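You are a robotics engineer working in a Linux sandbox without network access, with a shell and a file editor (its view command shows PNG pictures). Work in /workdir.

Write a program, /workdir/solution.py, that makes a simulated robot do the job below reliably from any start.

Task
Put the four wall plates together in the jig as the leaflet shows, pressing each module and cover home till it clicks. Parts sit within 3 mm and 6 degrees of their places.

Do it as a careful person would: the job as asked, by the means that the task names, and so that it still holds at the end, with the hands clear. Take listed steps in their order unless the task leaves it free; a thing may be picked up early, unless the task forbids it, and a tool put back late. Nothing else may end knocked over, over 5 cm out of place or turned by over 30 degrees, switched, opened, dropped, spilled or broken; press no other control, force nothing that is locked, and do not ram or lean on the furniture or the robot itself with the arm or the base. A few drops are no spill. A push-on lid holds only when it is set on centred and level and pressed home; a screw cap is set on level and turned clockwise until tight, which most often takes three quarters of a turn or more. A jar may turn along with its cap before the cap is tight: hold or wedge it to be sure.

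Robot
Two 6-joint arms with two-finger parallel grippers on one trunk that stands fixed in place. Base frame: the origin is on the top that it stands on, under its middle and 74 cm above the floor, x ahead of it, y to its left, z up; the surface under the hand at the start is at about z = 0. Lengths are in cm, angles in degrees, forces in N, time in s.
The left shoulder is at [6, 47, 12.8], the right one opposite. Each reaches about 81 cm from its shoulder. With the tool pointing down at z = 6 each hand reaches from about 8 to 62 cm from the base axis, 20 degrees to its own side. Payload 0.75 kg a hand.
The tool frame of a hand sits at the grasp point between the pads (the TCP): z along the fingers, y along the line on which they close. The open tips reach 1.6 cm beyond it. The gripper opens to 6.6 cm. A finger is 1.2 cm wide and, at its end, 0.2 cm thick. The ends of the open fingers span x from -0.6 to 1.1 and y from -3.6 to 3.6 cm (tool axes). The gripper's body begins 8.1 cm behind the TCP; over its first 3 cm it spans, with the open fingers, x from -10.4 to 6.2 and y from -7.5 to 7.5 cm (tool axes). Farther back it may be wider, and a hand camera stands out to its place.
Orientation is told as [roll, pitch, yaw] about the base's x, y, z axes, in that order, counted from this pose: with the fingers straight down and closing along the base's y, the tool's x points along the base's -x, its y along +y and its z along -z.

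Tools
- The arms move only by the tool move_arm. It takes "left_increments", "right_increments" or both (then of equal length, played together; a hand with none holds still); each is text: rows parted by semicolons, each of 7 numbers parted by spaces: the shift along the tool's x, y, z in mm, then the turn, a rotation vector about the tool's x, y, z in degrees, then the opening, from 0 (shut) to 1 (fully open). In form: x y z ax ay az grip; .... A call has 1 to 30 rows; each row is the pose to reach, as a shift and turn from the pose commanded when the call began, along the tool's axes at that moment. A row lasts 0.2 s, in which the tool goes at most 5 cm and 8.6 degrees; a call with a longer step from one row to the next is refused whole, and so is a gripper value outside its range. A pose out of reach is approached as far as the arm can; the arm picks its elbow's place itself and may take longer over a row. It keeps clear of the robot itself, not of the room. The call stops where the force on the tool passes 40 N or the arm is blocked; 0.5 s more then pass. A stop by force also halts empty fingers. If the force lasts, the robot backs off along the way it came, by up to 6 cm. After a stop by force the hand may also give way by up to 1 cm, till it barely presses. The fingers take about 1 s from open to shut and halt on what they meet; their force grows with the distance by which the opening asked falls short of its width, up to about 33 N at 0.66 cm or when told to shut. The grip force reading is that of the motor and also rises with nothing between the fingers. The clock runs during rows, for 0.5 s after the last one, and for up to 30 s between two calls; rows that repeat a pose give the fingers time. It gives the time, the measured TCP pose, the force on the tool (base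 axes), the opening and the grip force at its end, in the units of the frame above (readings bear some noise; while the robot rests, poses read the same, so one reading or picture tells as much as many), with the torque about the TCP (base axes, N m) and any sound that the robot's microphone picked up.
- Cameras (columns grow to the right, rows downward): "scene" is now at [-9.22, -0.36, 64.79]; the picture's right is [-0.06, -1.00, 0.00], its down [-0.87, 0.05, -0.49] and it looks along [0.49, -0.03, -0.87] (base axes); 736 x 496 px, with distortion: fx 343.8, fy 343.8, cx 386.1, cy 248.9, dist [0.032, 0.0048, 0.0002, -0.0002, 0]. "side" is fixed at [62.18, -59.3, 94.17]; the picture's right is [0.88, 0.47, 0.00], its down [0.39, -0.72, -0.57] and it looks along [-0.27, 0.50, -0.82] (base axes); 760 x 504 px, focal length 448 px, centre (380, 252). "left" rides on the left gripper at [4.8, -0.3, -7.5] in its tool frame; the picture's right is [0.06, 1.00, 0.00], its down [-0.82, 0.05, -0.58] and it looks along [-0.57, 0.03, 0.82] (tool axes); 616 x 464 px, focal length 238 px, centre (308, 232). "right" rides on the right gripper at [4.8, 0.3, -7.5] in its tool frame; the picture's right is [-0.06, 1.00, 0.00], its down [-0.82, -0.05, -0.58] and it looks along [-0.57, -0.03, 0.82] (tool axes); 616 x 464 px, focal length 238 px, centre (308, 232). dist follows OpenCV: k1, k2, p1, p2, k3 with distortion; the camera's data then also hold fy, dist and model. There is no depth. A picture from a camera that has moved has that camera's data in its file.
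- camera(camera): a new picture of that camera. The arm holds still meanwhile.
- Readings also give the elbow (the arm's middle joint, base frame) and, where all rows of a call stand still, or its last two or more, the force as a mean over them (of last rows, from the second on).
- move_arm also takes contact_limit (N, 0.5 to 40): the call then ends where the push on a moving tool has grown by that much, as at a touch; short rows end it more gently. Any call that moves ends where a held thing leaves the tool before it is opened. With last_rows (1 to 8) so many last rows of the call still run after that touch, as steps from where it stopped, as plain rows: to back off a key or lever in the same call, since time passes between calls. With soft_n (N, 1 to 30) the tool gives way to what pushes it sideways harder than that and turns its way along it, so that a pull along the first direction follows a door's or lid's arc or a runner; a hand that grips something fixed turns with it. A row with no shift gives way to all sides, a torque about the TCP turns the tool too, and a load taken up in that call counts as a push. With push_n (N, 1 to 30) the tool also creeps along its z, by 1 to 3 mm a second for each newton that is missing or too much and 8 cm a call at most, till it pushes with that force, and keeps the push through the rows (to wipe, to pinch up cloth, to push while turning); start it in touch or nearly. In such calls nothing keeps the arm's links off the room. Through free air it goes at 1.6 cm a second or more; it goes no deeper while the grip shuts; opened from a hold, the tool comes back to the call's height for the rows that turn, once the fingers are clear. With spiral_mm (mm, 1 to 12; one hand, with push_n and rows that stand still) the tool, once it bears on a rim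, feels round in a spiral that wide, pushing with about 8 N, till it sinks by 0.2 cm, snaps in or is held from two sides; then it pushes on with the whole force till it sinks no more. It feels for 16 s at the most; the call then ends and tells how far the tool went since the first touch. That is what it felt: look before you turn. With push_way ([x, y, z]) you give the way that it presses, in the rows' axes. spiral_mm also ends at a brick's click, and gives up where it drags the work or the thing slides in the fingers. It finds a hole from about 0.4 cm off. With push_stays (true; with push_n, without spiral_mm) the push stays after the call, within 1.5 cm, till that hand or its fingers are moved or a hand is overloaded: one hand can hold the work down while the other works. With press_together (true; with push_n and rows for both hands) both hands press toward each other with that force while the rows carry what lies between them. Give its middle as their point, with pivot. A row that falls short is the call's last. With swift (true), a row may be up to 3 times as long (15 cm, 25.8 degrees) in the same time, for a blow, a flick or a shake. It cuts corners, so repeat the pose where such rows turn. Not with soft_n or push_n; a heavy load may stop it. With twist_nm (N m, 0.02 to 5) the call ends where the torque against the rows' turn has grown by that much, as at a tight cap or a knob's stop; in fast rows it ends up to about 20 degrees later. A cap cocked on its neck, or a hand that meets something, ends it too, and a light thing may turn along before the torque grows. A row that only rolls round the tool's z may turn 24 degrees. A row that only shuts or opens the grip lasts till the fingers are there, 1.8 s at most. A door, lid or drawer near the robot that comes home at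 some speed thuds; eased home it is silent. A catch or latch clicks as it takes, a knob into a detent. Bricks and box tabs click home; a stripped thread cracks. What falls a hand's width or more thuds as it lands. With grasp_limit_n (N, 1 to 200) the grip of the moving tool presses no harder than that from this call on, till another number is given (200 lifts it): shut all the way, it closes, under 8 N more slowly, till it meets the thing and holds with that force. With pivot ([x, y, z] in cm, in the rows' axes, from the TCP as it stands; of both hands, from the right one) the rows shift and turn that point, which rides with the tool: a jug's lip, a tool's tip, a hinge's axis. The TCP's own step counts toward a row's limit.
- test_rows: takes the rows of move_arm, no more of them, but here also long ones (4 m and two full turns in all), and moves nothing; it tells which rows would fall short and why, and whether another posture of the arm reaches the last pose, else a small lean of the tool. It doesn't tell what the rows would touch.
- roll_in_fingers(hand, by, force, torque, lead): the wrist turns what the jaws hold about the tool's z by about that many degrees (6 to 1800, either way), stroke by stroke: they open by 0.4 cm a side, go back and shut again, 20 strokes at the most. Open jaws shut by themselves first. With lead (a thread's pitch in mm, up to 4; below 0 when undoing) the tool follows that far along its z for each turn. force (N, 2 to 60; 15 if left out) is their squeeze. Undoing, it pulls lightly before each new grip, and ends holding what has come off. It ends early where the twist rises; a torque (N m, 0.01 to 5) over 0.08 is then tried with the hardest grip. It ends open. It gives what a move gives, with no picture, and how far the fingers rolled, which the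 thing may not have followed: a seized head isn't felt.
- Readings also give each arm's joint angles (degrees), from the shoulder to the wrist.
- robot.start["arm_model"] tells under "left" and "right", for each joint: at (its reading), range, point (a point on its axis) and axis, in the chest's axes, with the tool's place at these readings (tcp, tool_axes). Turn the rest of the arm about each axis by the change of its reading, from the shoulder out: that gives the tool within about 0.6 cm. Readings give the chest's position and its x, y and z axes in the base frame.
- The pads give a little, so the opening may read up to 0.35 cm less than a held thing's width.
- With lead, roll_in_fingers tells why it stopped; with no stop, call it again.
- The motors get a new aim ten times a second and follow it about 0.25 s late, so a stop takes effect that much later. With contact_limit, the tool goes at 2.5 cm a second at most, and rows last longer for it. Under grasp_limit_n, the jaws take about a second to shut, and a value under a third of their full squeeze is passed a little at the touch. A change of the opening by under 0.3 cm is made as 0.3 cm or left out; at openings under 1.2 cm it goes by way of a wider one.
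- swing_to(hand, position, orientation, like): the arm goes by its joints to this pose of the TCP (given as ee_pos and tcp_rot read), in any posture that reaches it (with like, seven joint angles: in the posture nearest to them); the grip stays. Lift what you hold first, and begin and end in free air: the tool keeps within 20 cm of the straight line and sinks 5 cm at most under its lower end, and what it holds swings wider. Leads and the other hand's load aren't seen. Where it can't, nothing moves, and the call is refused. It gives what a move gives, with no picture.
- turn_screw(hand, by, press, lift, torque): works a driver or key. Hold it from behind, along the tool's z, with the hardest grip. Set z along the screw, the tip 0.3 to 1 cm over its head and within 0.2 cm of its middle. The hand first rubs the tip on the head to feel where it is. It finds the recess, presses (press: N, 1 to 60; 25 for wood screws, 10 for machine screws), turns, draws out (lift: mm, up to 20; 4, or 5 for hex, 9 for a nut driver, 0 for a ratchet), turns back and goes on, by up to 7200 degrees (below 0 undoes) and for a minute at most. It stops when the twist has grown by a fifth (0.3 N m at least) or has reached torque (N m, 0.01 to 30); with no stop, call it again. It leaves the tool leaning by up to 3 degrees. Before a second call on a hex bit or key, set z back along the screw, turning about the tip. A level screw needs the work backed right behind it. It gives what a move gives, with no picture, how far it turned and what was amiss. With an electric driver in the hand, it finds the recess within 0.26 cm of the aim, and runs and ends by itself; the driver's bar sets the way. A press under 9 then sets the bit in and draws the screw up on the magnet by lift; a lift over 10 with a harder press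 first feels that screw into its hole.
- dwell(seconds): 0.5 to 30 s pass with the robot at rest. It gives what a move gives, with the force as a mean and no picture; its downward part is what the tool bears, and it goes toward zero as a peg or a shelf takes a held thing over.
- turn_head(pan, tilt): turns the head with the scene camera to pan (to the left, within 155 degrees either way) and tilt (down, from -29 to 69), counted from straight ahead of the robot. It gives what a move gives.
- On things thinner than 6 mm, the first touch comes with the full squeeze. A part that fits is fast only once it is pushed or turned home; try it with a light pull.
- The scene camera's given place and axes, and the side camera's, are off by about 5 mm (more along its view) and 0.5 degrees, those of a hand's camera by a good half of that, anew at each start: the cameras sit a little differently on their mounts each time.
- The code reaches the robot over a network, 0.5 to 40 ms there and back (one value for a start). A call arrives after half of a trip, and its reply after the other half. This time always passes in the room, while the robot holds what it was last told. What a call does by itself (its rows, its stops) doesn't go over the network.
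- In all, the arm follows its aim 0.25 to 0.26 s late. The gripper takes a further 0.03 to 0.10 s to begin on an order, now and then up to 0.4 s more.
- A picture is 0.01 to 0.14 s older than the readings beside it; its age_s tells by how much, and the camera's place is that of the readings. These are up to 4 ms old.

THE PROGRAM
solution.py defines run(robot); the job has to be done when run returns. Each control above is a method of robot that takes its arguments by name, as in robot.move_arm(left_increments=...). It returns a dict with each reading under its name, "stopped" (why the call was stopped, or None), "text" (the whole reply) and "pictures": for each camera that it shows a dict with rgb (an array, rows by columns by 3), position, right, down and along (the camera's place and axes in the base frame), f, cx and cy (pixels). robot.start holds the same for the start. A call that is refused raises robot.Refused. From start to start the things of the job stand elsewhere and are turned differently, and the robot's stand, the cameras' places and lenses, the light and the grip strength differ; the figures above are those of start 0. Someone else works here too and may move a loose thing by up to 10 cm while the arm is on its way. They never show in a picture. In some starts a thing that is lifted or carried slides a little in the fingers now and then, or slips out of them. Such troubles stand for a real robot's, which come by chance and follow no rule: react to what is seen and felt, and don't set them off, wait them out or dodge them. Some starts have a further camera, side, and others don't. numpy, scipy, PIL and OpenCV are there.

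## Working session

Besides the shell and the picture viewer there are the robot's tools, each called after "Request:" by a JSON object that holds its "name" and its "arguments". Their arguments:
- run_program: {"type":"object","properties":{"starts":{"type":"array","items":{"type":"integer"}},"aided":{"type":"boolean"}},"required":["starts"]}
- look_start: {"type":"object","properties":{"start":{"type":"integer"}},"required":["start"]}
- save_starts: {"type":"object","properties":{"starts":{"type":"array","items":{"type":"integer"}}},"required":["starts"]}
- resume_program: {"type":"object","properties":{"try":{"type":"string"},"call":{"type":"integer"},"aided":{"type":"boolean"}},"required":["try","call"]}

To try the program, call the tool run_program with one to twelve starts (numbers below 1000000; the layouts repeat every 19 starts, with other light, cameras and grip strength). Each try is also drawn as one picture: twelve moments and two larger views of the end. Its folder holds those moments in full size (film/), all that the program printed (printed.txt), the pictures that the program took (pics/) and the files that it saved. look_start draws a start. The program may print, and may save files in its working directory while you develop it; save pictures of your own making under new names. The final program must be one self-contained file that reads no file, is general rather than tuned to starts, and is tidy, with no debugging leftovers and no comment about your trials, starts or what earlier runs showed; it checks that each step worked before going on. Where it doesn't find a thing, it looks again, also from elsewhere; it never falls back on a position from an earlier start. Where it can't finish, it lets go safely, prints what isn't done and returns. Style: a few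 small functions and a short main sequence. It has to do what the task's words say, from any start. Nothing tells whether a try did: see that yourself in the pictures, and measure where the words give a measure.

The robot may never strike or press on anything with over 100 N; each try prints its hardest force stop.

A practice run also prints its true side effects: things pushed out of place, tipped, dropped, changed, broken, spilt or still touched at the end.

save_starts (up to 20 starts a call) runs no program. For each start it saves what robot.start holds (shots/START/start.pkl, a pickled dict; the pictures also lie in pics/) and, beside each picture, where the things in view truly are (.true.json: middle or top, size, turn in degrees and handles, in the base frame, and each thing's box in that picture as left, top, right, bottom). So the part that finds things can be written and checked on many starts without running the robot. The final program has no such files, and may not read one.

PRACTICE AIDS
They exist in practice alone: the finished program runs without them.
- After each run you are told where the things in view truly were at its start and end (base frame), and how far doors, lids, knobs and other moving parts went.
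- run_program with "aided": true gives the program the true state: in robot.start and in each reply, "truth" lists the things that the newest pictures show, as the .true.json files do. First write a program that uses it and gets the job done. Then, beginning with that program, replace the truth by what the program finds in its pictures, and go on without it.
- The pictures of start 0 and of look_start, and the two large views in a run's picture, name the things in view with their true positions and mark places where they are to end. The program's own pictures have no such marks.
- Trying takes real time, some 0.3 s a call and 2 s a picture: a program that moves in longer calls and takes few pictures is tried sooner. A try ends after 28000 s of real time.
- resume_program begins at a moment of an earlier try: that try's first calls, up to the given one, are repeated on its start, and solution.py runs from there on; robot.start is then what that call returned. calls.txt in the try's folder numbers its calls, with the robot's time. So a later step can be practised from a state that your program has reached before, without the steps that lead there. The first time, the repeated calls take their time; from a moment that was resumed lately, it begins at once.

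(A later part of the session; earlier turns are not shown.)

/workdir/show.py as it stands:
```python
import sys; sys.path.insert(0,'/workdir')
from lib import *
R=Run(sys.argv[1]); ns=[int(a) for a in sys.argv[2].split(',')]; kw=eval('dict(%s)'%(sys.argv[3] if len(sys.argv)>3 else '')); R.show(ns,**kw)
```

```bash
cd /workdir && cat src/g_cell.py src/h_skills.py
```

```text
# ---------------------------------------------------------------- the robot and what it knows of the table

# Where the left hand looks at the jig from to learn its own errors: x, y, z, pitch, yaw.
OUTLOOKS = [(27, 8, 17, 0, 0), (27, 8, 14, 25, 0), (29, 10, 9, 0, 0), (29, -2, 10, 0, 0), (29, 5, 13, 0, 60),
            (28, 20, 12, -40, -65), (30, 14, 14, 0, -70), (35, 6, 14, 0, -160)]
# Where it looks from for a part that the head's camera does not show: x, y, yaw.
SEARCH_OUTLOOKS = [(22, 12, 0), (28, 38, 0), (42, 14, -160)]


def camera_pose(picture):
    u, _, v = np.linalg.svd(np.array([picture['right'], picture['down'], picture['along']]).T)
    return frame(picture['position'], u @ v)


class Cell:
    def __init__(self, robot):
        self.robot, self.reading, self.heard = robot, dict(robot.start), ''
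        self.arms = {hand: Arm(self, hand) for hand in SIDE}
        self.jig, self.table, self.colours, self.loose, self.seated = None, None, None, [], {}
        self.ghosts, self.tried = [], []        # sightings and picks that came to nothing

    @property
    def known(self):
        return [*self.seated.values(), *self.loose]

    @property
    def missing(self):
        return Counter(WANTED) - Counter(part.name for part in self.known)

    def goal_for(self, name):
        """Where the next part of this name belongs."""
        return goal_of(self.jig, *next(slot for slot in steps() if slot[0] == name and slot not in self.seated))

    def fixtures(self):
        return [(SHAPES['jig'], self.jig)] + [(part.shape, part.T) for part in self.seated.values()]

    def forget(self, part):
        self.loose.remove(part)
        self.ghosts.append(part)

    def distrust(self, part):
        return .25 * sum(ghost.name == part.name and norm(ghost.middle - part.middle) < 2.5 for ghost in self.ghosts)

    def call(self, name, **arguments):
        try:
            reply = getattr(self.robot, name)(**arguments)
        except self.robot.Refused as refusal:
            raise Setback(str(refusal))
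        self.reading.update(reply)
        self.heard += reply.get('heard') or ''
        return reply

    def picture(self, camera):
        return self.call('camera', camera=camera)['pictures'][camera]

    def terrain(self, but=None):
        return Terrain(self.jig, [part for part in self.known if part is not but])

    def park(self, but=None):
        for arm in self.arms.values():
            if arm is not but and norm(arm.miss(arm.home)) > 3:
                arm.travel(arm.home)

    def hover(self, arm, T):
        """Takes one hand to this pose, open, and the other one out of its way."""
        self.park(but=arm)
        arm.grip = 1.
        arm.travel(T)

    def overview(self):
        """A picture of the whole table; once the jig is known, it tells the camera's true pose."""
        picture = self.picture('scene')
        view = View(picture, camera_pose(picture))
        mask_robot(view, [arm.tool for arm in self.arms.values()])
        rim = mask_floor(view)
        if self.jig is not None:
            bench, cover = SHAPES['bench'], [(p.shape, p.T) for p in self.known]
            rough = best_fit(view, bench, search(view, bench, [self.jig], grid(2.5, .15), 1, 1), (1, 1, .001, .01, .01, 1), (3, 2, 2))[0]
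            view.T = self.jig @ inv(rough) @ view.T
            view.T = self.jig @ inv(refine(view, bench, self.jig, (.5, .5, .6, .5, .5, .5), (2, 2, 2), cover, pivot=view.T[:3, 3])[0]) @ view.T
        self.table = ConvexHull(view.ground(rim, 0)[:, :2]).equations
        return view

    def prepare(self):
        """Finds the jig, and from it the errors of both arms and their cameras."""
        for arm in self.arms.values():
            arm.swing(arm.home)
        for pan, tilt in ((0, 58), (0, 50), (12, 62), (-12, 62)):
            self.call('turn_head', pan=pan, tilt=tilt)
            jig, met = find_jig(self.overview())
            if met > .4:
                break
        else:
            raise Setback('the jig was not found')
        self.jig = jig
        self.calibrate([sight for arm in self.arms.values() for sight in self.sight_jig(arm)])

    def sight_jig(self, arm):
        """Looks at the jig from all round. Returns the arm, its joints and the camera's pose to the jig for each look."""
        sights, mounts, hues, shape, side = [], [], [], SHAPES['jig'], SIDE[arm.hand]
        for x, y, z, pitch, yaw in OUTLOOKS:
            arm.swing(pose(x, side * y, z, rz=side * yaw) @ pose(ry=pitch) @ DOWN)
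            view = arm.look()
            mounts.append(find_mount(view.picture, arm.hand, arm.width))
            hues.append(view.wood_hue())
            turns = [view.T @ pose(0, 0, 0, *turn) @ inv(view.T) @ self.jig for turn in product((-5, 0, 5), (-5, 0, 5), range(-8, 9, 2))]
            guesses = search(view, shape, turns, grid(1.4, .12, view.T[:3, :2].T), 6, 5)
            T, met = best_fit(view, shape, guesses, (2, 2, 2, 8, 8, 8), (10, 8, 6, 4, 3, 2, 2))
            sights += [(arm, arm.joints, inv(T) @ view.T)] * int(met > .75)
        best = [unpose(inv(arm.mount) @ mount) for mount, _ in sorted(mounts, key=lambda m: -m[1])[:5]]
        arm.mount, arm.hue = arm.mount @ pose(*np.median(best, 0)), np.median(hues, 0)
        arm.swing(arm.home)
        if len(sights) < 4:
            raise Setback(f'the {arm.hand} camera did not find the jig')
        return sights

    def calibrate(self, sights):
        seen = self.jig

        def misfit(x):
            self.jig = pose(*x[:2], rz=x[2])
            for arm, offsets in zip(self.arms.values(), x[3:].reshape(2, 6)):
                arm.offsets = Arm.USUAL_OFFSETS + offsets * Arm.OFFSET_SPREAD
            gaps = [gap(forward(arm.hand, q + arm.bias(q)), self.jig @ camera @ inv(arm.mount)) for arm, q, camera in sights]
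            return np.r_[np.ravel(gaps / np.repeat([.05, .15], 3)), x[3:], gap(seen, self.jig)[[0, 1, 5]] / [.5, .5, .3]]

        misfit(least_squares(misfit, np.r_[unpose(seen)[[0, 1, 5]], np.zeros(12)], loss='soft_l1').x)

    def survey(self):
        """Checks that the loose parts still lie where they did, and looks for those that don't."""
        self.park()
        view = self.overview()
        before, self.colours = view.colours if self.colours is None else self.colours, view.colours
        changed = cv2.GaussianBlur(norm((view.colours - before) * [1, 2, 2]), (0, 0), 1) > .17
        view.paint_maps += .3 * changed.ravel()

        def is_there(part):
            still = changed[view.silhouette(apply(part.T, part.shape.corners).reshape(-1, 8, 3))].mean() < .15
            return (still and part.surveyed) or \
                best_fit(view, part.shape, [part.T], (.15, .15, .02, 1, 1, 2), (2, 2), self.fixtures())[1] > 1

        self.loose = [part for part in self.loose if is_there(part)]
        self.loose += find_parts(self, view, self.missing.elements())
        for part in self.loose:
            part.surveyed = True
        return view

    def hand_views(self):
        """Pictures of the table from each hand's camera in turn."""
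        for arm, (x, y, yaw) in product(self.arms.values(), SEARCH_OUTLOOKS):
            self.hover(arm, pose(x, SIDE[arm.hand] * y, 18, rz=SIDE[arm.hand] * yaw) @ DOWN)
            yield arm.look()

    def locate(self, name):
        """The loose parts of this name. One that is missing may have fallen into its place; else it looks again, also from elsewhere."""
        views, fallen = chain([self.survey()], self.hand_views()), Part(name, raised(self.goal_for(name), .4))
        if self.missing[name] and not self.distrust(fallen):
            self.loose.append(fallen)
        while self.missing[name] and (view := next(views, None)):
            self.loose += find_parts(self, view, [name] * self.missing[name], thorough=True)
        if self.missing[name]:
            self.ghosts = []
        return [part for part in self.loose if part.name == name]


# ---------------------------------------------------------------- handling a part

# Heights over its seat: where a part begins to go in, and the most that it stands proud before it is pressed.
ENTRY = {'frame': FLANGE, 'module': MODULE_BODY, 'cover': 1.1}
PROUD = {'frame': .45, 'module': 1.3, 'cover': .5}
CLEAR = .5      # the least grade of a fit that is believed


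def turned(T, pivot, **turn):
    return pivot @ pose(**turn) @ inv(pivot) @ T


def refit(view, part, reach, yaws, cover):
    """The part's pose and grade in a hand's picture, searched for round where it was."""
    middle, ray = pose(*part.middle), view.T[:3, 3] - part.middle
    flat = part.shape.kind != 'cover' and part.bottom < .3
    poses = [pose(*ray * rise / ray[2]) @ turned(part.T, middle, rz=yaw) for yaw in yaws for rise in ((0,) if flat else (-.5, 0, .5))]
    guesses = search(view, part.shape, poses, grid(reach, .12), 3 if flat else 5, 3, cover)
    return best_fit(view, part.shape, guesses, (.3, .3, .1, 1.5, 1.5, 5) if flat else (.3, .3, .3, 4, 4, 5), (5, 4, 3, 2, 2), cover)


def hunt(cell, view, part, leans):
    """The part's pose and grade in a hand's picture, whichever way it lies near where it was."""
    shape, cover, terrain = part.shape, cell.fixtures(), cell.terrain(but=part)
    levels = np.arange(0, min(-terrain.above(part.middle[None] * [1, 1, 0], 4), 4.2) + .3, 1.2)
    rests = [lean @ rest for rest in RESTS[shape.kind] for lean in leans]
    poses = all_poses(view, shape, view.pixels(part.middle), levels, rests, 15 if shape.kind == 'module' else 10)

    def doubt(T):
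        sunk = sum(np.mean(depth_in(apply(inv(F) @ T, shape.skin), fixture.boxes) > .25) for fixture, F in cover)
        return 5 * sunk + .5 * max(0, terrain.above(apply(T, shape.skin), .2) - .5)

    guesses = search(view, shape, poses, grid(2, .2), 16, 5, cover, doubt)
    T, _ = best_fit(view, shape, guesses, (.4, .4, .5, 7, 7, 7), (7, 5, 4, 3, 2, 2), cover, doubt=doubt)
    T, grade = best_fit(view, shape, [T], (.3, .3, .3, 4, 4, 4), cover=cover)
    return T, grade - doubt(T)


def look_closely(cell, arm, part):
    """Finds the part and its neighbours with the hand's camera."""
    view, cover = arm.look(), cell.fixtures()
    for seated in cell.seated.values():
        if seated.shape.kind == part.shape.kind:
            view.explain(seated.shape, seated.T)
    T, grade = refit(view, part, 1.5, range(-20, 21, 5), cover)
    for leans in (LEANS[:1], LEANS):
        if grade < 1.4 or cell.tried:
            found = hunt(cell, view, part, leans)
            T, grade = found if found[1] > grade + .15 else (T, grade)
    if grade < 1 - cell.distrust(part):
        cell.forget(part)
        raise Setback(f'the {part.name} is not where it was')
    part.T = T
    for other in cell.loose:
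        if other is not part and norm(other.middle - part.middle) < 13 and view.shows(apply(other.T, other.shape.edge)).mean() > .5:
            T, grade = refit(view, other, .9, range(-10, 11, 5), cover + [(part.shape, part.T)])
            other.T = T if grade > 1.2 else other.T


def hover_of(pick, part):
    """The pose from which the hand looks at the part before it takes it."""
    return raised(pick.tool, part.top + 2.5 - apply(pick.tool, TIP)[2])


def is_like(a, b, angle=25):
    if a.arm is not b.arm or norm(a.tool[:3, 3] - b.tool[:3, 3]) > angle / 10:
        return False
    return norm(gap(a.tool, b.tool)[3:]) < angle


def choose_plan(cell, part, chosen=None, loyalty=0):
    """The best plan that the robot's own body allows; the pick chosen before has a lead of so much."""
    planner, barred = Planner(cell, part), []

    def bias(pick):
        lead = loyalty * (is_like(pick, chosen) + (pick.arm is chosen.arm)) if chosen else 0
        return np.inf if any(is_like(pick, b, 8) for b in barred) else 6 * sum(is_like(pick, t) for t in cell.tried) - lead

    while len(barred) < 16 and (plans := planner.plans(part, bias)):
        _, pick, _, outcome = plans[0]
        if not pick.arm.meets_itself(pick.arm.route(hover_of(pick, part), cell.terrain()) + [pick.tool]):
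            return pick, outcome
        barred.append(pick)
    cell.forget(part)
    raise Setback(f'no hand can take the {part.name}')


def approach(cell, part):
    """Brings a hand over the part and looks. Returns the pick, and where to set the part down, if anywhere."""
    pick, outcome = choose_plan(cell, part)
    for loyalty in (1, 3, 10, None):
        cell.hover(pick.arm, hover_of(pick, part))
        if loyalty is None:
            break
        look_closely(cell, pick.arm, part)
        chosen, (pick, outcome) = pick, choose_plan(cell, part, pick, loyalty)
        if is_like(pick, chosen):
            break
    return pick, outcome


def take(cell, arm, part, pick):
    """Grips the part and lifts it."""
    cell.tried.append(pick)
    arm.grip = pick.opening / 6.6
    arm.servo(raised(hover_of(pick, part), -1.7), .15)
    arm.slide(pick.tool, .8)
    if norm(arm.miss(pick.tool)) < .8:
        arm.servo(pick.tool, .2, 2)
    if norm(arm.miss(pick.tool)) > .6:
        raise Setback(f'the fingers did not get round the {part.name}')
    arm.grasp = inv(part.T) @ pick.tool @ pose(*(inv(pick.tool) @ arm.tool)[:3, 3] * [1, 0, 1])
    arm.set_width(0)
    if abs(arm.width + .1 - pick.hold.width) > .45:
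        cell.forget(part)
        raise Setback(f'the fingers missed the {part.name}')
    arm.held = part
    cell.loose.remove(part)
    if arm.slide(raised(arm.tool, 3.5), 1):
        raise Setback(f'the {part.name} did not come up')
    look_at_held(arm)
    if part.grade < CLEAR:
        raise Setback(f'the {part.name} is not seen in the fingers')
    cell.tried = []


def look_at_held(arm, cover=()):
    """Finds how the part sits in the fingers; where that is not clear, it is taken to sit as before. Returns the picture."""
    part, tool = arm.held, arm.tool
    if arm.width < 1:
        arm.held = None
        raise Setback(f'the {part.name} slipped out')
    view, tips, expected, axes = arm.look(), tool @ pose(*TIP), tool @ inv(arm.grasp), tool[:3, :3]

    def doubt(T):
        slip = unpose(inv(tips) @ T @ inv(expected) @ tips)
        return .15 * norm(slip[:3]) + .012 * abs(slip[4])

    step, reaches = (4, (4, 3, 2, 2)) if part.shape.kind == 'module' else (2, (7, 5, 4, 3, 2, 2))
    poses, shifts = [turned(expected, tips, ry=pitch) for pitch in range(-24, 25, step)], grid(1.2, .08, axes[:, ::2].T)
    guesses = [expected] + search(view, part.shape, [expected], shifts, 1, 3, cover) + search(view, part.shape, poses, shifts, 6, 3, cover)
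    T, part.grade = best_fit(view, part.shape, guesses, (.15, .05, .15, 1, 2, 1), reaches, cover, axes, doubt)
    part.T = expected if part.grade < CLEAR else T
    arm.grasp = inv(part.T) @ tool
    return view


def let_go(arm):
    part = arm.held
    part.T, part.surveyed, arm.held = arm.tool @ inv(arm.grasp), False, None
    arm.set_width(arm.width + 1.3)
    return part


def set_down(cell, arm, outcome=None):
    """Sets the held part down, at best so that it ends as planned."""
    part, planner = arm.held, Planner(cell, arm.held)
    tool, outcome = planner.place_for(arm, outcome)
    arm.travel(raised(tool, 2.5))
    before = arm.grasp
    look_at_held(arm)
    if norm(gap(before, arm.grasp) / [.2, .2, .2, 4, 4, 4]) > 1:
        tool, outcome = planner.place_for(arm, outcome)
        arm.travel(raised(tool, 2.5))
    arm.slide(tool, .6)
    arm.servo(tool, .15, 1)
    if arm.miss(tool)[2] < -.9:
        raise Setback(f'something is in the way of the {part.name}')
    let_go(arm).T = outcome
    cell.loose.append(part)
    arm.slide(raised(arm.tool, 3.5))


def find_seat(cell, view, slot, part):
    """Where the slot's part belongs, as the hand's camera sees it past the part."""
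    name, pocket, row = slot
    kind, cover = part.shape.kind, [(part.shape, part.T)]
    if kind == 'frame':
        shape, T = SHAPES['jig'], cell.jig
        cover += [(p.shape, p.T) for p in cell.seated.values()]
    else:
        shape, T = plate_shape(pocket, 3 if kind == 'cover' else row), goal_of(cell.jig, PLATES[pocket][0], pocket)
    guesses = [T] + search(view, shape, [pose(z=z) @ T for z in (-.12, 0, .12)], grid(.6, .06), 3, 3, cover)
    found, grade = best_fit(view, shape, guesses, (.3, .3, .04, .3, .3, 1), cover=cover, doubt=lambda F: .2 * norm(gap(T, F)[:3]))
    if grade < CLEAR:
        raise Setback(f'the place for the {name} is not seen')
    return found @ inv(T) @ goal_of(cell.jig, *slot)


def insert(cell, arm, slot):
    """Lowers the held part into its place. Returns that place as it was seen."""
    part, kind = arm.held, arm.held.shape.kind
    arm.travel(raised(seat_tool(goal_of(cell.jig, *slot), arm.grasp), ENTRY[kind] + 2))
    for attempt in range(7):
        goal = find_seat(cell, look_at_held(arm), slot, part)
        tool = seat_tool(goal, arm.grasp)
        arm.servo(raised(tool, ENTRY[kind] + .35), .09 if attempt else .2, 3)
        if attempt:
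            arm.slide(raised(tool, .05), .4)
            look_at_held(arm, cell.fixtures())
            if part.top - Part(part.name, goal).top < PROUD[kind]:
                return goal
            arm.slide(raised(tool, ENTRY[kind] + 1))
    raise Setback(f'the {part.name} did not go in')


def press(cell, arm, part, goal):
    """Presses the part with the fingertips, ever harder until it clicks."""
    width, top = (2.6, MODULE_TOP + .35 * (part.name == 'switch')) if part.shape.kind == 'module' else (5, 1.2)
    tool = seat_tool(goal, pose(z=top) @ DOWN @ pose(*-TIP))
    arm.slide(raised(tool, 2))
    arm.set_width(width)
    arm.servo(raised(tool, 1), .12)
    for force in (8, 22, 29, 35, 41):
        if arm.follow([raised(tool, .3), tool][force > 8:], force) or 'snap' in cell.heard:
            return


def stands_in(part, goal, within):
    """Whether this is a module that stands in its slot. It may not be lifted then, as its frame would come along."""
    shift = (inv(goal) @ part.T)[:3]
    return part.shape.kind == 'module' and norm(shift[:, 3] - [0, 0, .6]) < within and min(abs(shift[0, 0]), shift[2, 2]) > .95


def handle(cell, part, slot):
    """Takes the part one step on: home if it can, else to where it is easier to take."""
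    goal, grasp = goal_of(cell.jig, *slot), final_grasp(part.shape)
    arm = min(cell.arms.values(), key=lambda a: strain(a, seat_tool(goal, grasp)))
    if stands_in(part, goal, 2):
        cell.hover(arm, raised(seat_tool(goal, grasp), 4))
        look_closely(cell, arm, part)
    if stands_in(part, goal, .7):
        seen = pose(*gap(goal, part.T)[:2]) @ goal
    else:
        pick, outcome = approach(cell, part)
        arm = pick.arm
        take(cell, arm, part, pick)
        if outcome is not None:
            return set_down(cell, arm, outcome)
        seen = insert(cell, arm, slot)
        cell.loose.append(let_go(arm))
    if part.shape.kind != 'frame':
        press(cell, arm, part, seen)
    arm.slide(raised(seat_tool(seen, grasp), 4))
    if part.shape.kind == 'frame' or 'snap' in cell.heard:
        cell.loose.remove(part)
        part.T, cell.seated[slot] = goal, part


def free_hand(cell, arm):
    """Sets down what the hand holds, if need be right where it is, and takes the hand up."""
    if arm.held and arm.width > 1:
        try:
            arm.slide(raised(arm.tool, 3))
            return set_down(cell, arm)
        except TROUBLES:
            if arm.held:
                height = cell.terrain().above(apply(arm.tool @ inv(arm.grasp), arm.held.shape.skin), .2)
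                arm.slide(raised(arm.tool, -max(height - .2, 0)), .6)
    arm.held = None
    if norm(arm.miss(arm.home)) > 3:
        arm.set_width(max(arm.width + 1, arm.grip * 6.6))
        arm.slide(raised(arm.tool, 4))


def fill(cell, slot):
    """Gets one part home, beginning afresh with a look at the table after each setback."""
    name, goal, part, cell.heard = slot[0], goal_of(cell.jig, *slot), None, ''
    for attempt in range(14):
        try:
            if part is None:
                for arm in cell.arms.values() if attempt else ():
                    free_hand(cell, arm)
                parts = cell.locate(name)
                if not parts:
                    raise Setback(f'no {name} is in sight')
                part = min(parts, key=lambda p: norm(p.middle - goal[:3, 3]) + 100 * cell.distrust(p) - 20 * (p.bottom > 1.5))
            handle(cell, part, slot)
            if slot in cell.seated:
                return
        except TROUBLES as trouble:
            print(f'Trying again: {trouble}.')
            part = None
    raise Setback(f'the {name} could not be fitted')


def withdraw(cell):
    """Leaves both hands empty and clear of the work."""
    for _ in range(3):
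        try:
            for arm in cell.arms.values():
                free_hand(cell, arm)
            return cell.park()
        except TROUBLES as trouble:
            print(f'The hands are not clear yet: {trouble}.')


def run(robot):
    cell = Cell(robot)
    try:
        cell.prepare()
        for slot in steps():
            fill(cell, slot)
    except TROUBLES as trouble:
        print(f'Giving up: {trouble}.')
    if cell.jig is not None:
        withdraw(cell)
    undone = [f'{name} {SHAPES[name].kind} in pocket {pocket + 1}' for name, pocket, row in steps() if (name, pocket, row) not in cell.seated]
    print('Not done: ' + ', '.join(undone) + '.' if undone else 'All four wall plates are together.')
```

```bash
cd /workdir && cat src/z_dev.py lib.py ins.sh ev.sh sub.py; ls
```

```text
# ================================================================ DEV ONLY
import pickle, time, traceback, base64, zlib
np.set_printoptions(precision=2, suppress=True, linewidth=200)
LOG, NOTES, CHECK = [], [], {}
STATE = None
LIMIT = 99
class Rec:
    def __init__(s, robot): s.robot, s.start, s.Refused = robot, robot.start, robot.Refused
    def __getattr__(s, name):
        def call(**kw):
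            try: r = getattr(s.robot, name)(**kw)
            except s.robot.Refused as e:
                LOG.append((name, kw, {'refused': str(e)})); note('REFUSED', name, str(e)[:200]); raise
            LOG.append((name, kw, slim(r)))
            if r.get('stopped'): note('STOPPED', name, r['stopped'])
            if name == 'camera': r['pictures'][kw['camera']]['n'] = len(LOG)
            for line in r['text'].split('\n'):
                if any(w in line.lower() for w in ('sound', 'click', 'thud', 'heard', 'short')) and name != 'test_rows': note('TEXT', line[:200])
            return r
        return call
def slim(r):
    r = dict(r)
    if r.get('pictures'): r['pictures'] = {c: {k: v for k, v in P.items() if k != 'rgb'} for c, P in r['pictures'].items()}
    return r
def note(*a, **data):
    NOTES.append((len(LOG), ' '.join(str(x) for x in a), data))
def traced(name, describe=None, owner=None):
    space = globals() if owner is None else None
    f = globals()[name] if owner is None else getattr(owner, name)
    def g(*a, **k):
        t = time.process_time()
        try: r = f(*a, **k)
        except Setback as e: note('SETBACK in', name, e); raise
        except Exception as e: note('ERROR in', name, traceback.format_exc()); raise
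        if describe: describe(r, *a, **k)
        return r
    if owner is None: globals()[name] = g
    else: setattr(owner, name, g)
def state_of(cell):
    return dict(jig=cell.jig, loose=[(p.name, p.T) for p in cell.loose], seated={k: p.T for k, p in cell.seated.items()},
                arms={h: (a.offsets, a.mount, a.command, a.grip) for h, a in cell.arms.items()}, hues={h: a.hue for h, a in cell.arms.items()},
                reading={k: v for k, v in cell.reading.items() if k not in ('pictures', 'truth')})
def restore(cell, S):
    cell.jig = S['jig']; cell.loose = [Part(n, T) for n, T in S['loose']]; cell.seated = {k: Part(k[0], T) for k, T in S['seated'].items()}
    for h, v in S['arms'].items(): a = cell.arms[h]; a.offsets, a.mount, a.command, a.grip = v; a.hue = S['hues'][h]
def _fit(r, view, shape, *a, **k):
    if 'n' in view.picture and (view.picture['f'] < 260 or 0):
        NOTES.append((len(LOG), 'fit', dict(n=view.picture['n'], cam=view.T, name=next((n for n, s in SHAPES.items() if s is shape), None) or SLOT[0], T=r[0], grade=r[1])))
traced('best_fit', _fit)
traced('choose_plan', lambda r, cell, part, *a: note('plan', part.name, part.middle, r[0].arm.hand, 'cost %.1f' % r[0].cost, 'w', r[0].hold.width, 'open %.1f' % r[0].opening, 'tilt %.0f' % np.degrees(np.arccos(min(1, -r[0].tool[2, 2]))), 'final' if r[1] is None else unpose(r[1]), r[2:]))
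traced('look_at_held', lambda r, arm, *a: note('held', arm.held.name, 'top %.2f' % arm.held.top, 'grade %.2f' % arm.held.grade, 'w', arm.width, 'grasp', unpose(inv(final_grasp(arm.held.shape)) @ (arm.grasp if arm.grasp[0, 0] < 0 else HALF_TURN @ arm.grasp))))
traced('find_seat', lambda r, cell, view, slot, *a: note('seat', slot, gap(goal_of(cell.jig, *slot), r)))
traced('slide', lambda r, arm, T, *a, **k: note('  slide', arm.hand, 'to', apply(T, TIP), 'miss', arm.miss(T), 'F', arm.cell.reading[arm.hand + '_wrist_force'], target=T, tool=arm.tool), Arm)
traced('follow', lambda r, arm, P, push=0: push and note('  push', push, 'miss', arm.miss(P[-1]), 'F', arm.cell.reading[arm.hand + '_wrist_force']), Arm)
traced('travel', lambda r, arm, T, *a, **k: note('  travel', arm.hand, 'to', apply(T, TIP), 'miss', arm.miss(T)), Arm)
traced('swing', lambda r, arm, T, *a, **k: note('  swing', arm.hand, 'to', apply(T, TIP), 'miss', arm.miss(T)), Arm)
traced('set_width', lambda r, arm, w, **k: note('  width', '%.1f' % w, '->', arm.width), Arm)
traced('survey', lambda r, cell, *a, **k: note('survey', len(cell.loose), 'loose', len(cell.seated), 'seated', 't', cell.reading['t'], state=state_of(cell)), Cell)
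traced('calibrate', lambda r, cell, s: note('calibrated', len(s), unpose(cell.jig), *[a.offsets for a in cell.arms.values()]), Cell)
for _n in ('take', 'set_down', 'insert', 'press', 'look_closely', 'approach', 'free_hand'): traced(_n, lambda r, *a, _n=_n, **k: note('done', _n, r if isinstance(r, bool) else ''))
SAID, SLOT = [], []
traced('hunt', lambda r, cell, view, part, leans: note('hunt', len(leans), unpose(r[0]), 'grade %.2f' % r[1]))
def print(*a): note('PRINT', *a); SAID.append(' '.join(map(str, a)))
_fill = fill
class Enough(Exception): pass
def fill(cell, slot):
    CHECK[len(LOG)] = state_of(cell); note('=====', slot); SLOT[:] = [(slot[1], 3 if SHAPES[slot[0]].kind == 'cover' else slot[2])]
    if len(cell.seated) >= LIMIT: raise Enough()
    try: return _fill(cell, slot)
    finally: dump(cell)
def dump(cell):
    pickle.dump((slim(cell.robot.start), LOG), open('log.pkl', 'wb')); pickle.dump((NOTES, CHECK), open('notes.pkl', 'wb'))
    open('notes.txt', 'w').write(''.join(f'{n} {t}\n' for n, t, d in NOTES if t != 'fit'))
_run, _init = run, Cell.__init__
CELLS = []
def _new(cell, robot):
    _init(cell, robot); CELLS.append(cell)
    if STATE:
        S = pickle.loads(zlib.decompress(base64.b64decode(STATE))); cell.reading.update(S['reading']); restore(cell, S); cell.prepare = lambda: None
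Cell.__init__ = _new
def run(robot):
    t = time.time(); rec = Rec(robot)
    if STATE: rec.start = {**pickle.loads(zlib.decompress(base64.b64decode(STATE)))['reading'], **robot.start}
    try: _run(rec)
    except Enough: pass
    except Exception: note('EXCEPTION', traceback.format_exc()); SAID.append(traceback.format_exc()[-150:])
    finally:
        dump(CELLS[0]); __import__('builtins').print(len(SAID), 'prints;', '; '.join(SAID)[-260:], '| seated', len(CELLS[0].seated), 'calls', len(LOG), 'sim %.0f' % CELLS[0].reading['t'], 'real %.0f' % (time.time() - t), 'cpu %.0f' % time.process_time())

FAULTS = False
import random
F = {}
_fill2, _press, _picks, _look = fill, press, picks_of, look_at_held
def fill(cell, slot):
    if FAULTS and not F:
        S = steps(); rnd = random.Random(str(cell.robot.start['left_ee_pos']))
        F.update(nopress={rnd.choice(S[4:16]), rnd.choice(S[16:])}, lost={rnd.choice(S[4:16]), rnd.choice(S[16:])}, blind={rnd.choice(S)}, abort={rnd.choice(S)}, phantom={rnd.choice(S[8:16]), rnd.choice(S[1:4] + S[16:])})
    F['slot'] = slot if F else None
    if not FAULTS: F.clear()
    return _fill2(cell, slot)
def due(k):
    if F and F['slot'] in F[k]: F[k].remove(F['slot']); note('FAULT', k); return True
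def press(cell, arm, part, goal):
    if due('lost'): cell.loose.remove(part); raise Setback('fault test: lost')
    if not due('nopress'): return _press(cell, arm, part, goal)
def look_at_held(arm, cover=()):
    global CLEAR
    if len(cover) and due('blind'): CLEAR = 9
    try: return _look(arm, cover)
    finally: CLEAR = .5
_seat = find_seat
def find_seat(*a):
    r = _seat(*a)
    if due('abort'): raise Setback('fault test: abort')
    return r
_survey = Cell.survey
def _survey2(cell):
    v = _survey(cell)
    if due('phantom'):
        P = [p for p in cell.loose if p.name == F['slot'][0]]
        if P: cell.loose.remove(P[0])
    return v
Cell.survey = _survey2
import glob,os,sys,pickle,time,json
for f in sorted(glob.glob('/workdir/src/[a-y]_*.py')): exec(compile(open(f).read(),f,'exec'))
np.set_printoptions(precision=2,suppress=True,linewidth=200)
def sheet(ims,cols,out='/workdir/tmp/a.png',scale=1):
    ims=[cv2.resize(np.ascontiguousarray(i),None,fx=scale,fy=scale,interpolation=cv2.INTER_CUBIC if scale>1 else cv2.INTER_AREA) for i in ims]
    h=max(i.shape[0] for i in ims); w=max(i.shape[1] for i in ims)
    S=np.zeros((h*((len(ims)+cols-1)//cols),w*cols,3),np.uint8)
    for k,i in enumerate(ims): S[k//cols*h:k//cols*h+i.shape[0],k%cols*w:k%cols*w+i.shape[1]]=i
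    cv2.imwrite(out,S[:,:,::-1])
def load(d):
    S,log=pickle.load(open(d+'/log.pkl','rb')); last=dict(S); out=[]
    files=sorted(f for f in glob.glob(d+'/pics/*.png') if not os.path.basename(f).startswith('000')); k=0
    for n,kw,r in log:
        if n=='camera':
            P=r['pictures'][kw['camera']]; P['rgb']=cv2.imread(files[k])[:,:,::-1].copy(); k+=1
            out.append(dict(cam=kw['camera'],pic=P,read=dict(last),truth=r.get('truth'),about=r.get('about')))
        else: last.update(r)
    return S,log,out
def camT(P):
    u,_,v=np.linalg.svd(np.array([P['right'],P['down'],P['along']]).T); return frame(P['position'],u@v)
def draw(v,things,scale=2,crop=None,flip=False,text=None):
    im=cv2.resize((255*(v.rgb/255.)**.8).astype(np.uint8),None,fx=scale,fy=scale,interpolation=cv2.INTER_CUBIC)
    for t in things:
        sh,T=t[:2]; col=t[2] if len(t)>2 else (255,0,0)
        for u in v.edges_of(sh,T)[1]:
            if abs(u).max()<3000: cv2.circle(im,tuple(np.round(((u+.5)*scale-.5)*4).astype(int)),3,col,-1,cv2.LINE_AA,2)
    if crop is not None:
        c=np.maximum(np.array(crop)*scale,0).astype(int); im=im[c[1]:c[3],c[0]:c[2]]
    im=np.ascontiguousarray(im[::-1,::-1] if flip else im)
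    if text: cv2.putText(im,text,(3,14),0,.45,(0,0,255),1,cv2.LINE_AA)
    return im
def truename(t):
    w=t['name'].split(); return w[1] if w[1] in('switch','bell','dimmer','socket') else w[0]
def truepose(t):
    n=truename(t); sh=SHAPES[n]; c=t['centre']
    if sh.kind=='module': R=pose(rz=t['yaw']-90)@pose(ry=85 if t['tilt']>45 else 0)
    else: R=pose(rz=t['yaw']+90)
    return pose(*c)@R@pose(*-sh.middle)
def rd(h,r): return frame(r[h+'_ee_pos'],Rotation.from_euler('xyz',r[h+'_tcp_rot'],degrees=True).as_matrix())@DOWN
def q6(h,q7):
    q=np.delete(np.array(q7,float),2); return q*[-1,1,1,-1,1,-1] if h=='left' else q
class Run:
    def __init__(s,d):
        s.d=d if '/' in d else glob.glob(f'/workdir/runs/{d.split("_")[0]}_*{d.split("_")[1]}')[0]
        s.start,s.log=pickle.load(open(s.d+'/log.pkl','rb')); s.notes,s.check=pickle.load(open(s.d+'/notes.pkl','rb'))
        files=sorted((f for f in glob.glob(s.d+'/pics/*.png') if not os.path.basename(f).startswith('000')),key=lambda f:int(os.path.basename(f).split('_')[0]))
        ns=[i+1 for i,(n,k,r) in enumerate(s.log) if n=='camera']; s.files=dict(zip(ns,files[len(files)-len(ns):]))
    def pic(s,n):
        _,kw,r=s.log[n-1]; P=dict(r['pictures'][kw['camera']]); P['rgb']=cv2.imread(s.files[n])[:,:,::-1].copy(); return P
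    def hand(s,n): return s.log[n-1][1]['camera']
    def reading(s,n):
        R=dict(s.start)
        for _,_,r in s.log[:n]: R.update(r)
        return R
    def fits(s,n): return [d for k,t,d in s.notes if t=='fit' and d['n']==n]
    def cell(s,n):
        S=[x for k,x in sorted(list(s.check.items())+[(k,d['state']) for k,t,d in s.notes if 'state' in d],key=lambda a:a[0]) if k<=n]
        S=S[-1] if S else list(s.check.values())[0]
        class R: start=s.reading(n)
        c=Cell(R); c.jig=S['jig']; c.loose=[Part(m,T) for m,T in S['loose']]; c.seated={k:Part(k[0],T) for k,T in S['seated'].items()}
        for h,v in S['arms'].items(): a=c.arms[h]; a.offsets,a.mount,a.command,a.grip=v
        if n>38:
            for h in c.arms: c.arms[h].hue=s.hue(h)
        c.picture=lambda cam:s.pic(n); return c
    def hue(s,h):
        if not hasattr(s,'hues'): s.hues={k:np.median([s.view(n).wood_hue() for n in s.files if n<39 and s.hand(n)==k],0) for k in ('left','right')}
        return s.hues[h]
    def view(s,n):
        c=s.cell(n); return c.overview() if s.hand(n)=='scene' else c.arms[s.hand(n)].look()
    def show(s,ns,cols=3,crop=(158,100,458,400),scale=1.5,out='/workdir/tmp/a.png',fits=True):
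        ims=[]
        for n in [max(k for k in s.files if k<=n) for n in ns]:
            v=s.view(n); F=s.fits(n) if fits else []; cs=[(255,0,0),(0,0,255),(0,160,0),(255,0,255)]
            ims.append(draw(v,[(SHAPES[f['name']] if f['name'] in SHAPES else plate_shape(*f['name']),f['T'],cs[min(i,3)]) for i,f in enumerate(F)],scale,crop,s.hand(n)!='scene',f'{n} '+' '.join('%s %.2f'%(f['name'],f['grade']) for f in F[:3])))
        sheet(ims,cols,out)
class Replay:
    Refused=KeyError
    def __init__(s,R): s.R=R; s.k=0; s.start=R.start
    def __getattr__(s,name):
        def call(**kw):
            n,k,r=s.R.log[s.k]; s.k+=1; assert n==name,(n,name)
            if n=='camera': r=dict(r,pictures={k['camera']:s.R.pic(s.k)})
            return r
        return call
def recal(R,fresh=False):
    """Redoes the calibration with the present code, and puts it into the run's states."""
    f=R.d+'/recal.pkl'
    if fresh or not os.path.exists(f):
        c=Cell(Replay(R)); c.prepare(); pickle.dump((c.jig,{h:(a.offsets,a.mount) for h,a in c.arms.items()}),open(f,'wb'))
    jig,A=pickle.load(open(f,'rb'))
    for S in list(R.check.values())+[d['state'] for k,t,d in R.notes if 'state' in d]:
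        S['jig']=jig; S['arms']={h:(*A[h],*v[2:]) for h,v in S['arms'].items()}
        S['seated']={k:goal_of(jig,*k) for k in S['seated']}
    return R
#!/bin/bash
# prints the notes of a run between two calls
awk -v a=$2 -v b=$3 '$1>=a && $1<=b' runs/${1%_*}_*${1#*_}/notes.txt | sed 's/  */ /g; s/\[ /[/g' | cut -c1-170
#!/bin/bash
for r in runs/$1_*; do echo -n "${r: -4}: "; grep "PRINT Trying\|STOPPED\|REFUSED\|ERROR\|FAULT" $r/notes.txt | grep -v "fault test\|FAULT abort\|FAULT blind" | sed 's/PRINT Trying again: //; s/STOPPED move_arm stopped in.*/STOP/; s/is not where it was/gone/; s/no hand can take the/nohand/; s/the //g; s/FAULT /F:/' | cut -c1-60 | tr '\n' '|' | cut -c1-700; echo; done
def sub(f,a,b):
    f='/workdir/src/'+next(x for x in __import__('os').listdir('/workdir/src') if x.startswith(f+'_')); s=open(f).read(); assert s.count(a)==1,(f,a,s.count(a)); open(f,'w').write(s.replace(a,b))
def between(f,a,b,new):
    f='/workdir/src/'+next(x for x in __import__('os').listdir('/workdir/src') if x.startswith(f+'_')); s=open(f).read(); i=s.index(a); j=s.index(b,i+1) if b else len(s); open(f,'w').write(s[:i]+new+s[j:])
__pycache__
base.py
crop.py
dev.py
e4.py
e5.py
ends.py
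ev.sh
ins.sh
kin.py
lib.py
mk.sh
old
pics
resume.py
runs
shots
show.py
solution.py
src
srcA
srcB
src_010
src_011
src_012
src_013
start0
sub.py
tmp
vis0.py
```

```bash
cd /workdir && ./ev.sh 013; ./ins.sh 013_3812 325 380
```

```text
3801: 42 grey gone.|284 F:lost|334 F:nopress|433 F:phantom|435 nohand socket.|809 F:phantom|812 white gone.|859 F:lost|944 F:nopress|

3802: 60 F:phantom|63 orange gone.|338 F:lost|376 F:phantom|381 nohand bell.|651 F:nopress|827 F:nopress|902 F:lost|

3803: 103 F:phantom|106 teal gone.|176 fingers did not get round switch.|460 F:phantom|462 nohand socket.|511 F:nopress|606 F:lost|615 nohand socket.|697 STOP|713 socket did not go in.|734 fingers missed socket.|830 socket did not go in.|843 nohand socket.|1220 F:lost|1249 F:nopress|

3804: 84 F:phantom|87 orange gone.|294 socket gone.|387 F:lost|539 F:phantom|541 nohand socket.|828 F:nopress|912 F:nopress|958 F:lost|

3805: 61 F:phantom|64 orange gone.|463 F:phantom|465 nohand switch.|650 F:lost|762 F:nopress|941 F:lost|963 F:nopress|

3808: 129 F:phantom|132 purple gone.|509 F:nopress|557 F:lost|561 nohand socket.|728 F:phantom|730 nohand switch.|785 fingers did not get round white.|825 F:lost|912 F:nopress|

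3809: 114 F:phantom|117 purple gone.|169 switch gone.|335 F:phantom|337 nohand bell.|444 F:nopress|666 F:lost|670 nohand socket.|671 nohand socket.|672 nohand socket.|673 nohand socket.|880 F:nopress|928 F:lost|

3810: 180 nohand switch.|372 nohand switch.|461 F:nopress|471 F:phantom|473 nohand socket.|505 nohand switch.|548 F:lost|668 switch did not go in.|682 switch gone.|959 F:nopress|999 F:phantom|1002 green gone.|1055 F:lost|

3812: 337 F:lost|363 place for socket is not seen.|383 place for socket is not seen.|402 place for socket is not seen.|438 place for socket is not seen.|548 STOP|708 F:phantom|710 nohand switch.|867 F:nopress|877 fingers missed switch.|881 nohand switch.|953 STOP|992 switch did not go in.|1056 STOP|1079 switch did not go in.|1093 switch gone.|1140 STOP|1154 STOP|1156 switch did not go in.|1214 STOP|1221 STOP|1228 STOP|1235 STOP|1244 switch did not go in.|1261 fingers missed switch.|

3814: 42 grey gone.|90 F:phantom|93 teal gone.|212 F:nopress|411 F:lost|544 F:phantom|546 nohand switch.|947 F:lost|1044 F:nopress|

3816: 354 F:phantom|360 nohand bell.|420 F:nopress|593 F:lost|862 F:nopress|944 F:phantom|947 blue gone.|970 F:lost|

3819: 225 dimmer gone.|383 F:lost|584 F:nopress|594 F:phantom|603 fingers missed switch.|800 fingers missed white.|807 white gone.|816 white gone.|827 STOP|827 fingers did not get round white.|848 fingers missed white.|856 nohand white.|863 nohand white.|870 nohand white.|874 nohand white.|877 nohand white.|884 nohand white.|890 nohand white.|896 nohand white.|902 nohand white.|

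325 slide left to [43.14 11.17 3.78] miss [0.13 -0.05 -0.08] F [0.6, -1.6, 3.5]
326 slide left to [43.14 11.17 2.19] miss [0.12 -0.02 -0.03] F [-0.2, -1.2, 3.4]
327 width 0.0 -> 4.09
328 slide left to [43.03 11.2 5.7 ] miss [0.02 -0.01 -0.07] F [1.2, -1.3, -5.4]
329 held socket top 6.51 grade 1.73 w 4.09 grasp [0.06 -0.01 -0.05 -0.24 -0.77 0.34]
329 done take 
331 travel left to [32.22 -0.93 7.52] miss [-0.09 -0.05 0.02]
332 held socket top 8.23 grade 1.66 w 4.09 grasp [0.09 -0.01 -0.07 -0.51 -1.24 0.03]
332 seat ('socket', 2, 0) [-0.11 0.03 -0.04 -0.01 -0.05 0.04]
333 slide left to [32.09 -0.9 5.85] miss [-0.01 -0.04 0.1 ] F [1.1, -0.5, 2.9]
334 held socket top 6.45 grade 1.64 w 4.09 grasp [0.1 -0.03 -0.09 -0.91 -1.38 -0.15]
334 seat ('socket', 2, 0) [-0.11 0.04 -0.12 -0.03 -0.02 0.03]
335 slide left to [32.08 -0.89 3.39] miss [-0.02 0.01 -0.55] F [-3.5, 7.3, 6.7]
336 held socket top 4.65 grade 1.59 w 4.09 grasp [0.12 -0.03 -0.1 -0.93 -2.01 -0.21]
336 done insert 
337 width 5.4 -> 5.38
337 FAULT lost
337 PRINT Trying again: fault test: lost.
338 width 6.4 -> 6.38
339 slide left to [32.21 -1.01 7.81] miss [-0.01 0.02 -0.23] F [3.7, -7.1, -2.9]
339 done free_hand 
339 done free_hand 
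340 travel left to [25.65 48. 30.4 ] miss [0.08 0.13 -0. ]
341 survey 14 loose 6 seated t 556.5
342 plan socket [32.01 -0.71 4.14] right cost 0.7 w 4.18 open 5.4 tilt 30 [43. 10.83 0. 0. 0. 90. ] ()
344 travel right to [30.98 -0.8 7.86] miss [0.02 -0.25 0.03]
345 hunt 1 [32.45 -0.86 1.24 1.88 -4.02 0.4 ] grade 1.84
345 done look_closely 
346 plan socket [32.35 -0.91 2.77] right cost -1.0 w 4.18 open 5.4 tilt 4 final ()
348 travel right to [32.3 -0.94 6.93] miss [0.12 0.03 -0. ]
349 done look_closely 
350 plan socket [32.17 -0.92 3.14] right cost -3.0 w 4.18 open 5.4 tilt 1 final ()
352 travel right to [32.17 -0.93 7.18] miss [0.06 0.06 0.02]
353 done look_closely 
354 plan socket [32.19 -0.9 3.22] right cost -10.0 w 4.18 open 5.4 tilt 4 final ()
354 done approach 
355 slide right to [32.14 -0.93 5.68] miss [-0.04 0.16 0.09] F [8.3, 12.4, -1.0]
356 slide right to [32.14 -0.93 5.68] miss [0.01 -0. 0.12] F [-5.5, -10.7, -1.6]
357 slide right to [32.14 -0.93 3.96] miss [0.02 0.12 0.03] F [0.6, 2.3, 4.1]
358 width 0.0 -> 4.09
359 slide right to [32.14 -0.98 7.33] miss [-0.04 -0.04 0.03] F [0.4, 0.2, -4.9]
360 held socket top 7.73 grade 1.41 w 4.09 grasp [0.15 0.03 -0.44 0.21 6.04 -0.45]
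360 done take 
362 travel right to [31.94 -0.9 7.97] miss [0.13 0.01 0.03]
363 held socket top 8.25 grade 1.31 w 4.09 grasp [0.15 0.03 -0.42 0.29 5.95 -0.62]
363 SETBACK in find_seat the place for the socket is not seen
363 SETBACK in insert the place for the socket is not seen
363 PRINT Trying again: the place for the socket is not seen.
363 done free_hand 
364 slide right to [31.81 -0.92 10.93] miss [0.02 0.01 0.08] F [-0.1, -0.6, -4.8]
365 travel right to [17.9 -6.97 5.24] miss [0.05 0.19 0.11]
366 held socket top 5.44 grade 1.38 w 4.09 grasp [0.18 0.04 -0.44 0.26 5.59 -0.54]
367 slide right to [17.9 -6.97 2.74] miss [0.05 0.14 0. ] F [0.8, 2.1, 5.1]
368 width 5.4 -> 5.38
369 slide right to [17.83 -7.13 6.09] miss [0.04 0.06 0.02] F [-0.3, 0.2, -3.8]
369 done set_down 
369 done free_hand 
370 travel right to [25.65 -48. 30.4 ] miss [0.37 0.17 0.04]
371 survey 14 loose 6 seated t 616.4
372 plan socket [18. -6.67 1.53] right cost 0.0 w 4.18 open 5.4 tilt 0 final ()
373 travel right to [18. -6.67 5.56] miss [-0.09 -0.18 0.06]
374 done look_closely 
375 plan socket [17.95 -6.83 1.55] right cost -1.0 w 4.18 open 5.4 tilt 1 final ()
375 done approach 
376 slide right to [17.95 -6.82 3.89] miss [-0.14 0.13 0.11] F [0.6, 1.4, 3.7]
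377 slide right to [17.95 -6.82 3.89] miss [-0. -0. 0.01] F [-1.9, -8.4, 0.3]
378 slide right to [17.95 -6.82 2.29] miss [-0.04 0.06 0.05] F [0.5, 1.4, 3.2]
379 width 0.0 -> 4.09
380 slide right to [17.95 -6.92 5.7 ] miss [-0.05 -0.03 0.04] F [1.1, 0.4, -5.5]
```

```bash
cd /workdir && ./ins.sh 013_3812 850 935
```

```text
850 plan switch [25.5 25.83 1.69] left cost 0.0 w 4.18 open 5.4 tilt 0 final ()
851 travel left to [25.5 25.83 5.88] miss [0.05 -0.01 0.04]
852 done look_closely 
853 plan switch [25.65 25.82 1.66] left cost -1.0 w 4.18 open 5.4 tilt 0 final ()
853 done approach 
854 slide left to [25.65 25.82 4.16] miss [0.08 0.01 0.04] F [-0.5, -1.0, 3.5]
855 slide left to [25.65 25.82 2.25] miss [0.07 -0.12 0.13] F [0.8, -1.5, 2.7]
856 width 0.0 -> 4.09
857 slide left to [25.63 25.99 5.6 ] miss [-0.06 0.04 -0.09] F [0.7, 0.9, -4.9]
858 held switch top 6.93 grade 1.61 w 4.09 grasp [0.03 -0.01 0.11 0.01 -0.78 0.2 ]
858 done take 
860 travel left to [27.71 16.08 7.36] miss [-0.18 -0.06 0.03]
861 held switch top 8.58 grade 1.59 w 4.09 grasp [0.03 -0. 0.13 0.04 -1.07 0.13]
861 seat ('switch', 0, 2) [0.09 0.1 -0.01 -0.01 0.07 -0.02]
862 slide left to [27.82 16.18 5.68] miss [0.03 -0.09 0.11] F [-0.4, 0.2, 2.8]
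863 held switch top 6.83 grade 1.63 w 4.09 grasp [0.03 -0. 0.13 -0.35 -1.06 0.05]
863 seat ('switch', 0, 2) [0.09 0.1 -0.02 -0.02 0.05 -0. ]
864 slide left to [27.82 16.2 5.67] miss [-0.08 0.04 0.01] F [-3.7, 6.4, -0.5]
865 slide left to [27.82 16.2 3.27] miss [-0.01 0.14 -0.53] F [-1.3, 1.2, 13.4]
866 held switch top 5.10 grade 1.61 w 4.09 grasp [0.03 -0.01 0.17 -0.45 -1.95 -0.07]
866 done insert 
867 width 5.4 -> 5.38
867 FAULT nopress
868 slide left to [27.82 16.19 7.35] miss [-0.02 0.13 -0.01] F [-0.7, -1.2, -4.3]
869 travel left to [27.72 16.09 7.38] miss [-0.06 -0. -0.03]
870 done look_closely 
871 plan switch [26.22 16.12 3.84] left cost 0.0 w 4.18 open 5.4 tilt 7 final ()
872 travel left to [26.15 16.13 8.13] miss [-0.16 0.02 0.06]
873 done look_closely 
874 plan switch [25.85 16.15 3.89] left cost -1.0 w 4.18 open 5.4 tilt 7 final ()
874 done approach 
875 slide left to [25.79 16.16 6.47] miss [-0.06 -0.08 0.05] F [0.8, -0.2, 3.2]
876 slide left to [25.79 16.16 4.47] miss [0.01 -0.08 0.09] F [1.5, -0.9, 3.4]
877 width 0.0 -> 0.0
877 SETBACK in take the fingers missed the switch
877 PRINT Trying again: the fingers missed the switch.
878 width 1.0 -> 1.01
879 slide left to [25.64 16.19 8.29] miss [-0.03 0.06 0.06] F [-0.2, -0.6, -4.9]
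879 done free_hand 
879 done free_hand 
880 travel left to [25.65 48. 30.4 ] miss [0.25 0.2 -0.05]
881 survey 8 loose 12 seated t 1469.8
881 SETBACK in choose_plan no hand can take the switch
881 SETBACK in approach no hand can take the switch
881 PRINT Trying again: no hand can take the switch.
881 done free_hand 
881 done free_hand 
882 survey 7 loose 12 seated t 1469.8
883 travel left to [21.65 12. 16.4 ] miss [-0.01 0.05 0.08]
885 travel left to [27.65 38. 16.4 ] miss [-0.07 0.12 0.01]
888 travel left to [42.33 14.12 16.4 ] miss [0.05 -0.04 -0.01]
891 travel left to [25.65 48. 30.4 ] miss [0.08 0.11 -0. ]
892 travel right to [21.65 -12. 16.4 ] miss [0.04 -0.02 -0.1 ]
894 travel right to [27.65 -38. 16.4 ] miss [0.19 0.02 -0. ]
897 travel right to [42.33 -14.12 16.4 ] miss [-0.07 0.06 0.07]
899 plan switch [49.75 -5.23 1.05] right cost 0.6 w 4.18 open 5.4 tilt 30 [18. 1.65 0.91 -65.59 65.59 71.57] ()
901 travel right to [50.61 -5.42 4.76] miss [-0.13 0.04 0.02]
902 hunt 1 [48.12 -4.84 0.79 9.58 83.26 -10.6 ] grade 1.84
902 hunt 17 [48.12 -4.84 0.79 9.6 83.24 -10.52] grade 1.84
902 done look_closely 
903 plan switch [49.74 -5.21 0.99] right cost -0.4 w 4.18 open 5.4 tilt 30 [18. 1.65 0.91 -65.59 65.59 71.57] ()
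903 done approach 
904 slide right to [50.6 -5.41 3.03] miss [0.01 -0.08 0.11] F [2.7, 0.4, 3.8]
905 slide right to [50.6 -5.41 0.79] miss [0.01 0.02 0.06] F [0.9, 2.1, 3.4]
906 width 0.0 -> 4.09
907 slide right to [50.57 -5.49 3.87] miss [0.04 -0.05 -0.08] F [2.7, 4.2, -4.9]
908 held switch top 5.77 grade 1.77 w 4.09 grasp [-0.55 -0. 1.84 153.52 0.95 93.82]
908 done take 
910 travel right to [18.01 4.15 2.94] miss [0.13 0. 0.15]
911 held switch top 4.62 grade 1.82 w 4.09 grasp [-0.56 -0. 1.83 152.92 0.74 94.45]
912 slide right to [18.01 4.15 0.44] miss [0.09 0.08 0.03] F [-0.2, 0.8, 6.3]
913 width 5.4 -> 5.38
914 slide right to [18.27 4. 3.81] miss [-0.14 -0.15 -0.13] F [0.0, 0.0, -6.1]
914 done set_down 
915 plan switch [18. 3.33 1.05] left cost 0.9 w 4.18 open 5.4 tilt 30 [25.5 25.83 0. 0. 0. 180. ] ()
916 travel right to [25.65 -48. 30.4 ] miss [0.08 -0.07 -0.07]
918 travel left to [18. 4.21 4.76] miss [0.02 0.03 -0.02]
919 done look_closely 
920 plan switch [17.89 3.4 1.01] left cost -0.1 w 4.18 open 5.4 tilt 30 [25.5 25.83 0. 0. 0. 180. ] ()
920 done approach 
921 slide left to [17.88 4.29 3. ] miss [-0.03 -0.08 0.06] F [0.5, -1.3, 4.6]
922 slide left to [17.88 4.29 0.77] miss [0.02 -0.15 0.14] F [-1.4, 1.1, 1.6]
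923 width 0.0 -> 4.09
924 slide left to [17.85 4.51 4.08] miss [-0.07 -0.06 -0.13] F [0.8, -0.2, -6.3]
925 held switch top 5.83 grade 1.70 w 4.09 grasp [0.97 0.01 -0.03 -0. -55.61 0.07]
925 done take 
928 travel left to [24.99 25.82 5.21] miss [0.05 0.05 -0.03]
929 held switch top 5.92 grade 1.63 w 4.09 grasp [0.97 0. -0.05 0.08 -54.69 0.13]
930 slide left to [24.99 25.82 2.71] miss [0.17 -0.07 -0.11] F [1.1, 0.1, 2.8]
931 slide left to [24.99 25.82 2.71] miss [0.1 -0.08 -0.1 ] F [-4.5, 1.9, 1.1]
932 width 5.4 -> 5.38
933 slide left to [24.88 25.92 6.35] miss [0.06 -0.08 -0.11] F [0.1, 0.4, -5.1]
933 done set_down 
934 plan switch [25.5 25.83 1.69] left cost 0.0 w 4.18 open 5.4 tilt 0 final ()
935 travel left to [25.5 25.83 5.88] miss [0.07 -0.08 0.06]
```

```bash
cd /workdir && python3 show.py 013_3812 345,349,353,360,870,873 "cols=3,crop=(138,70,478,400),scale=1.5"
```

```text
(no output)
```

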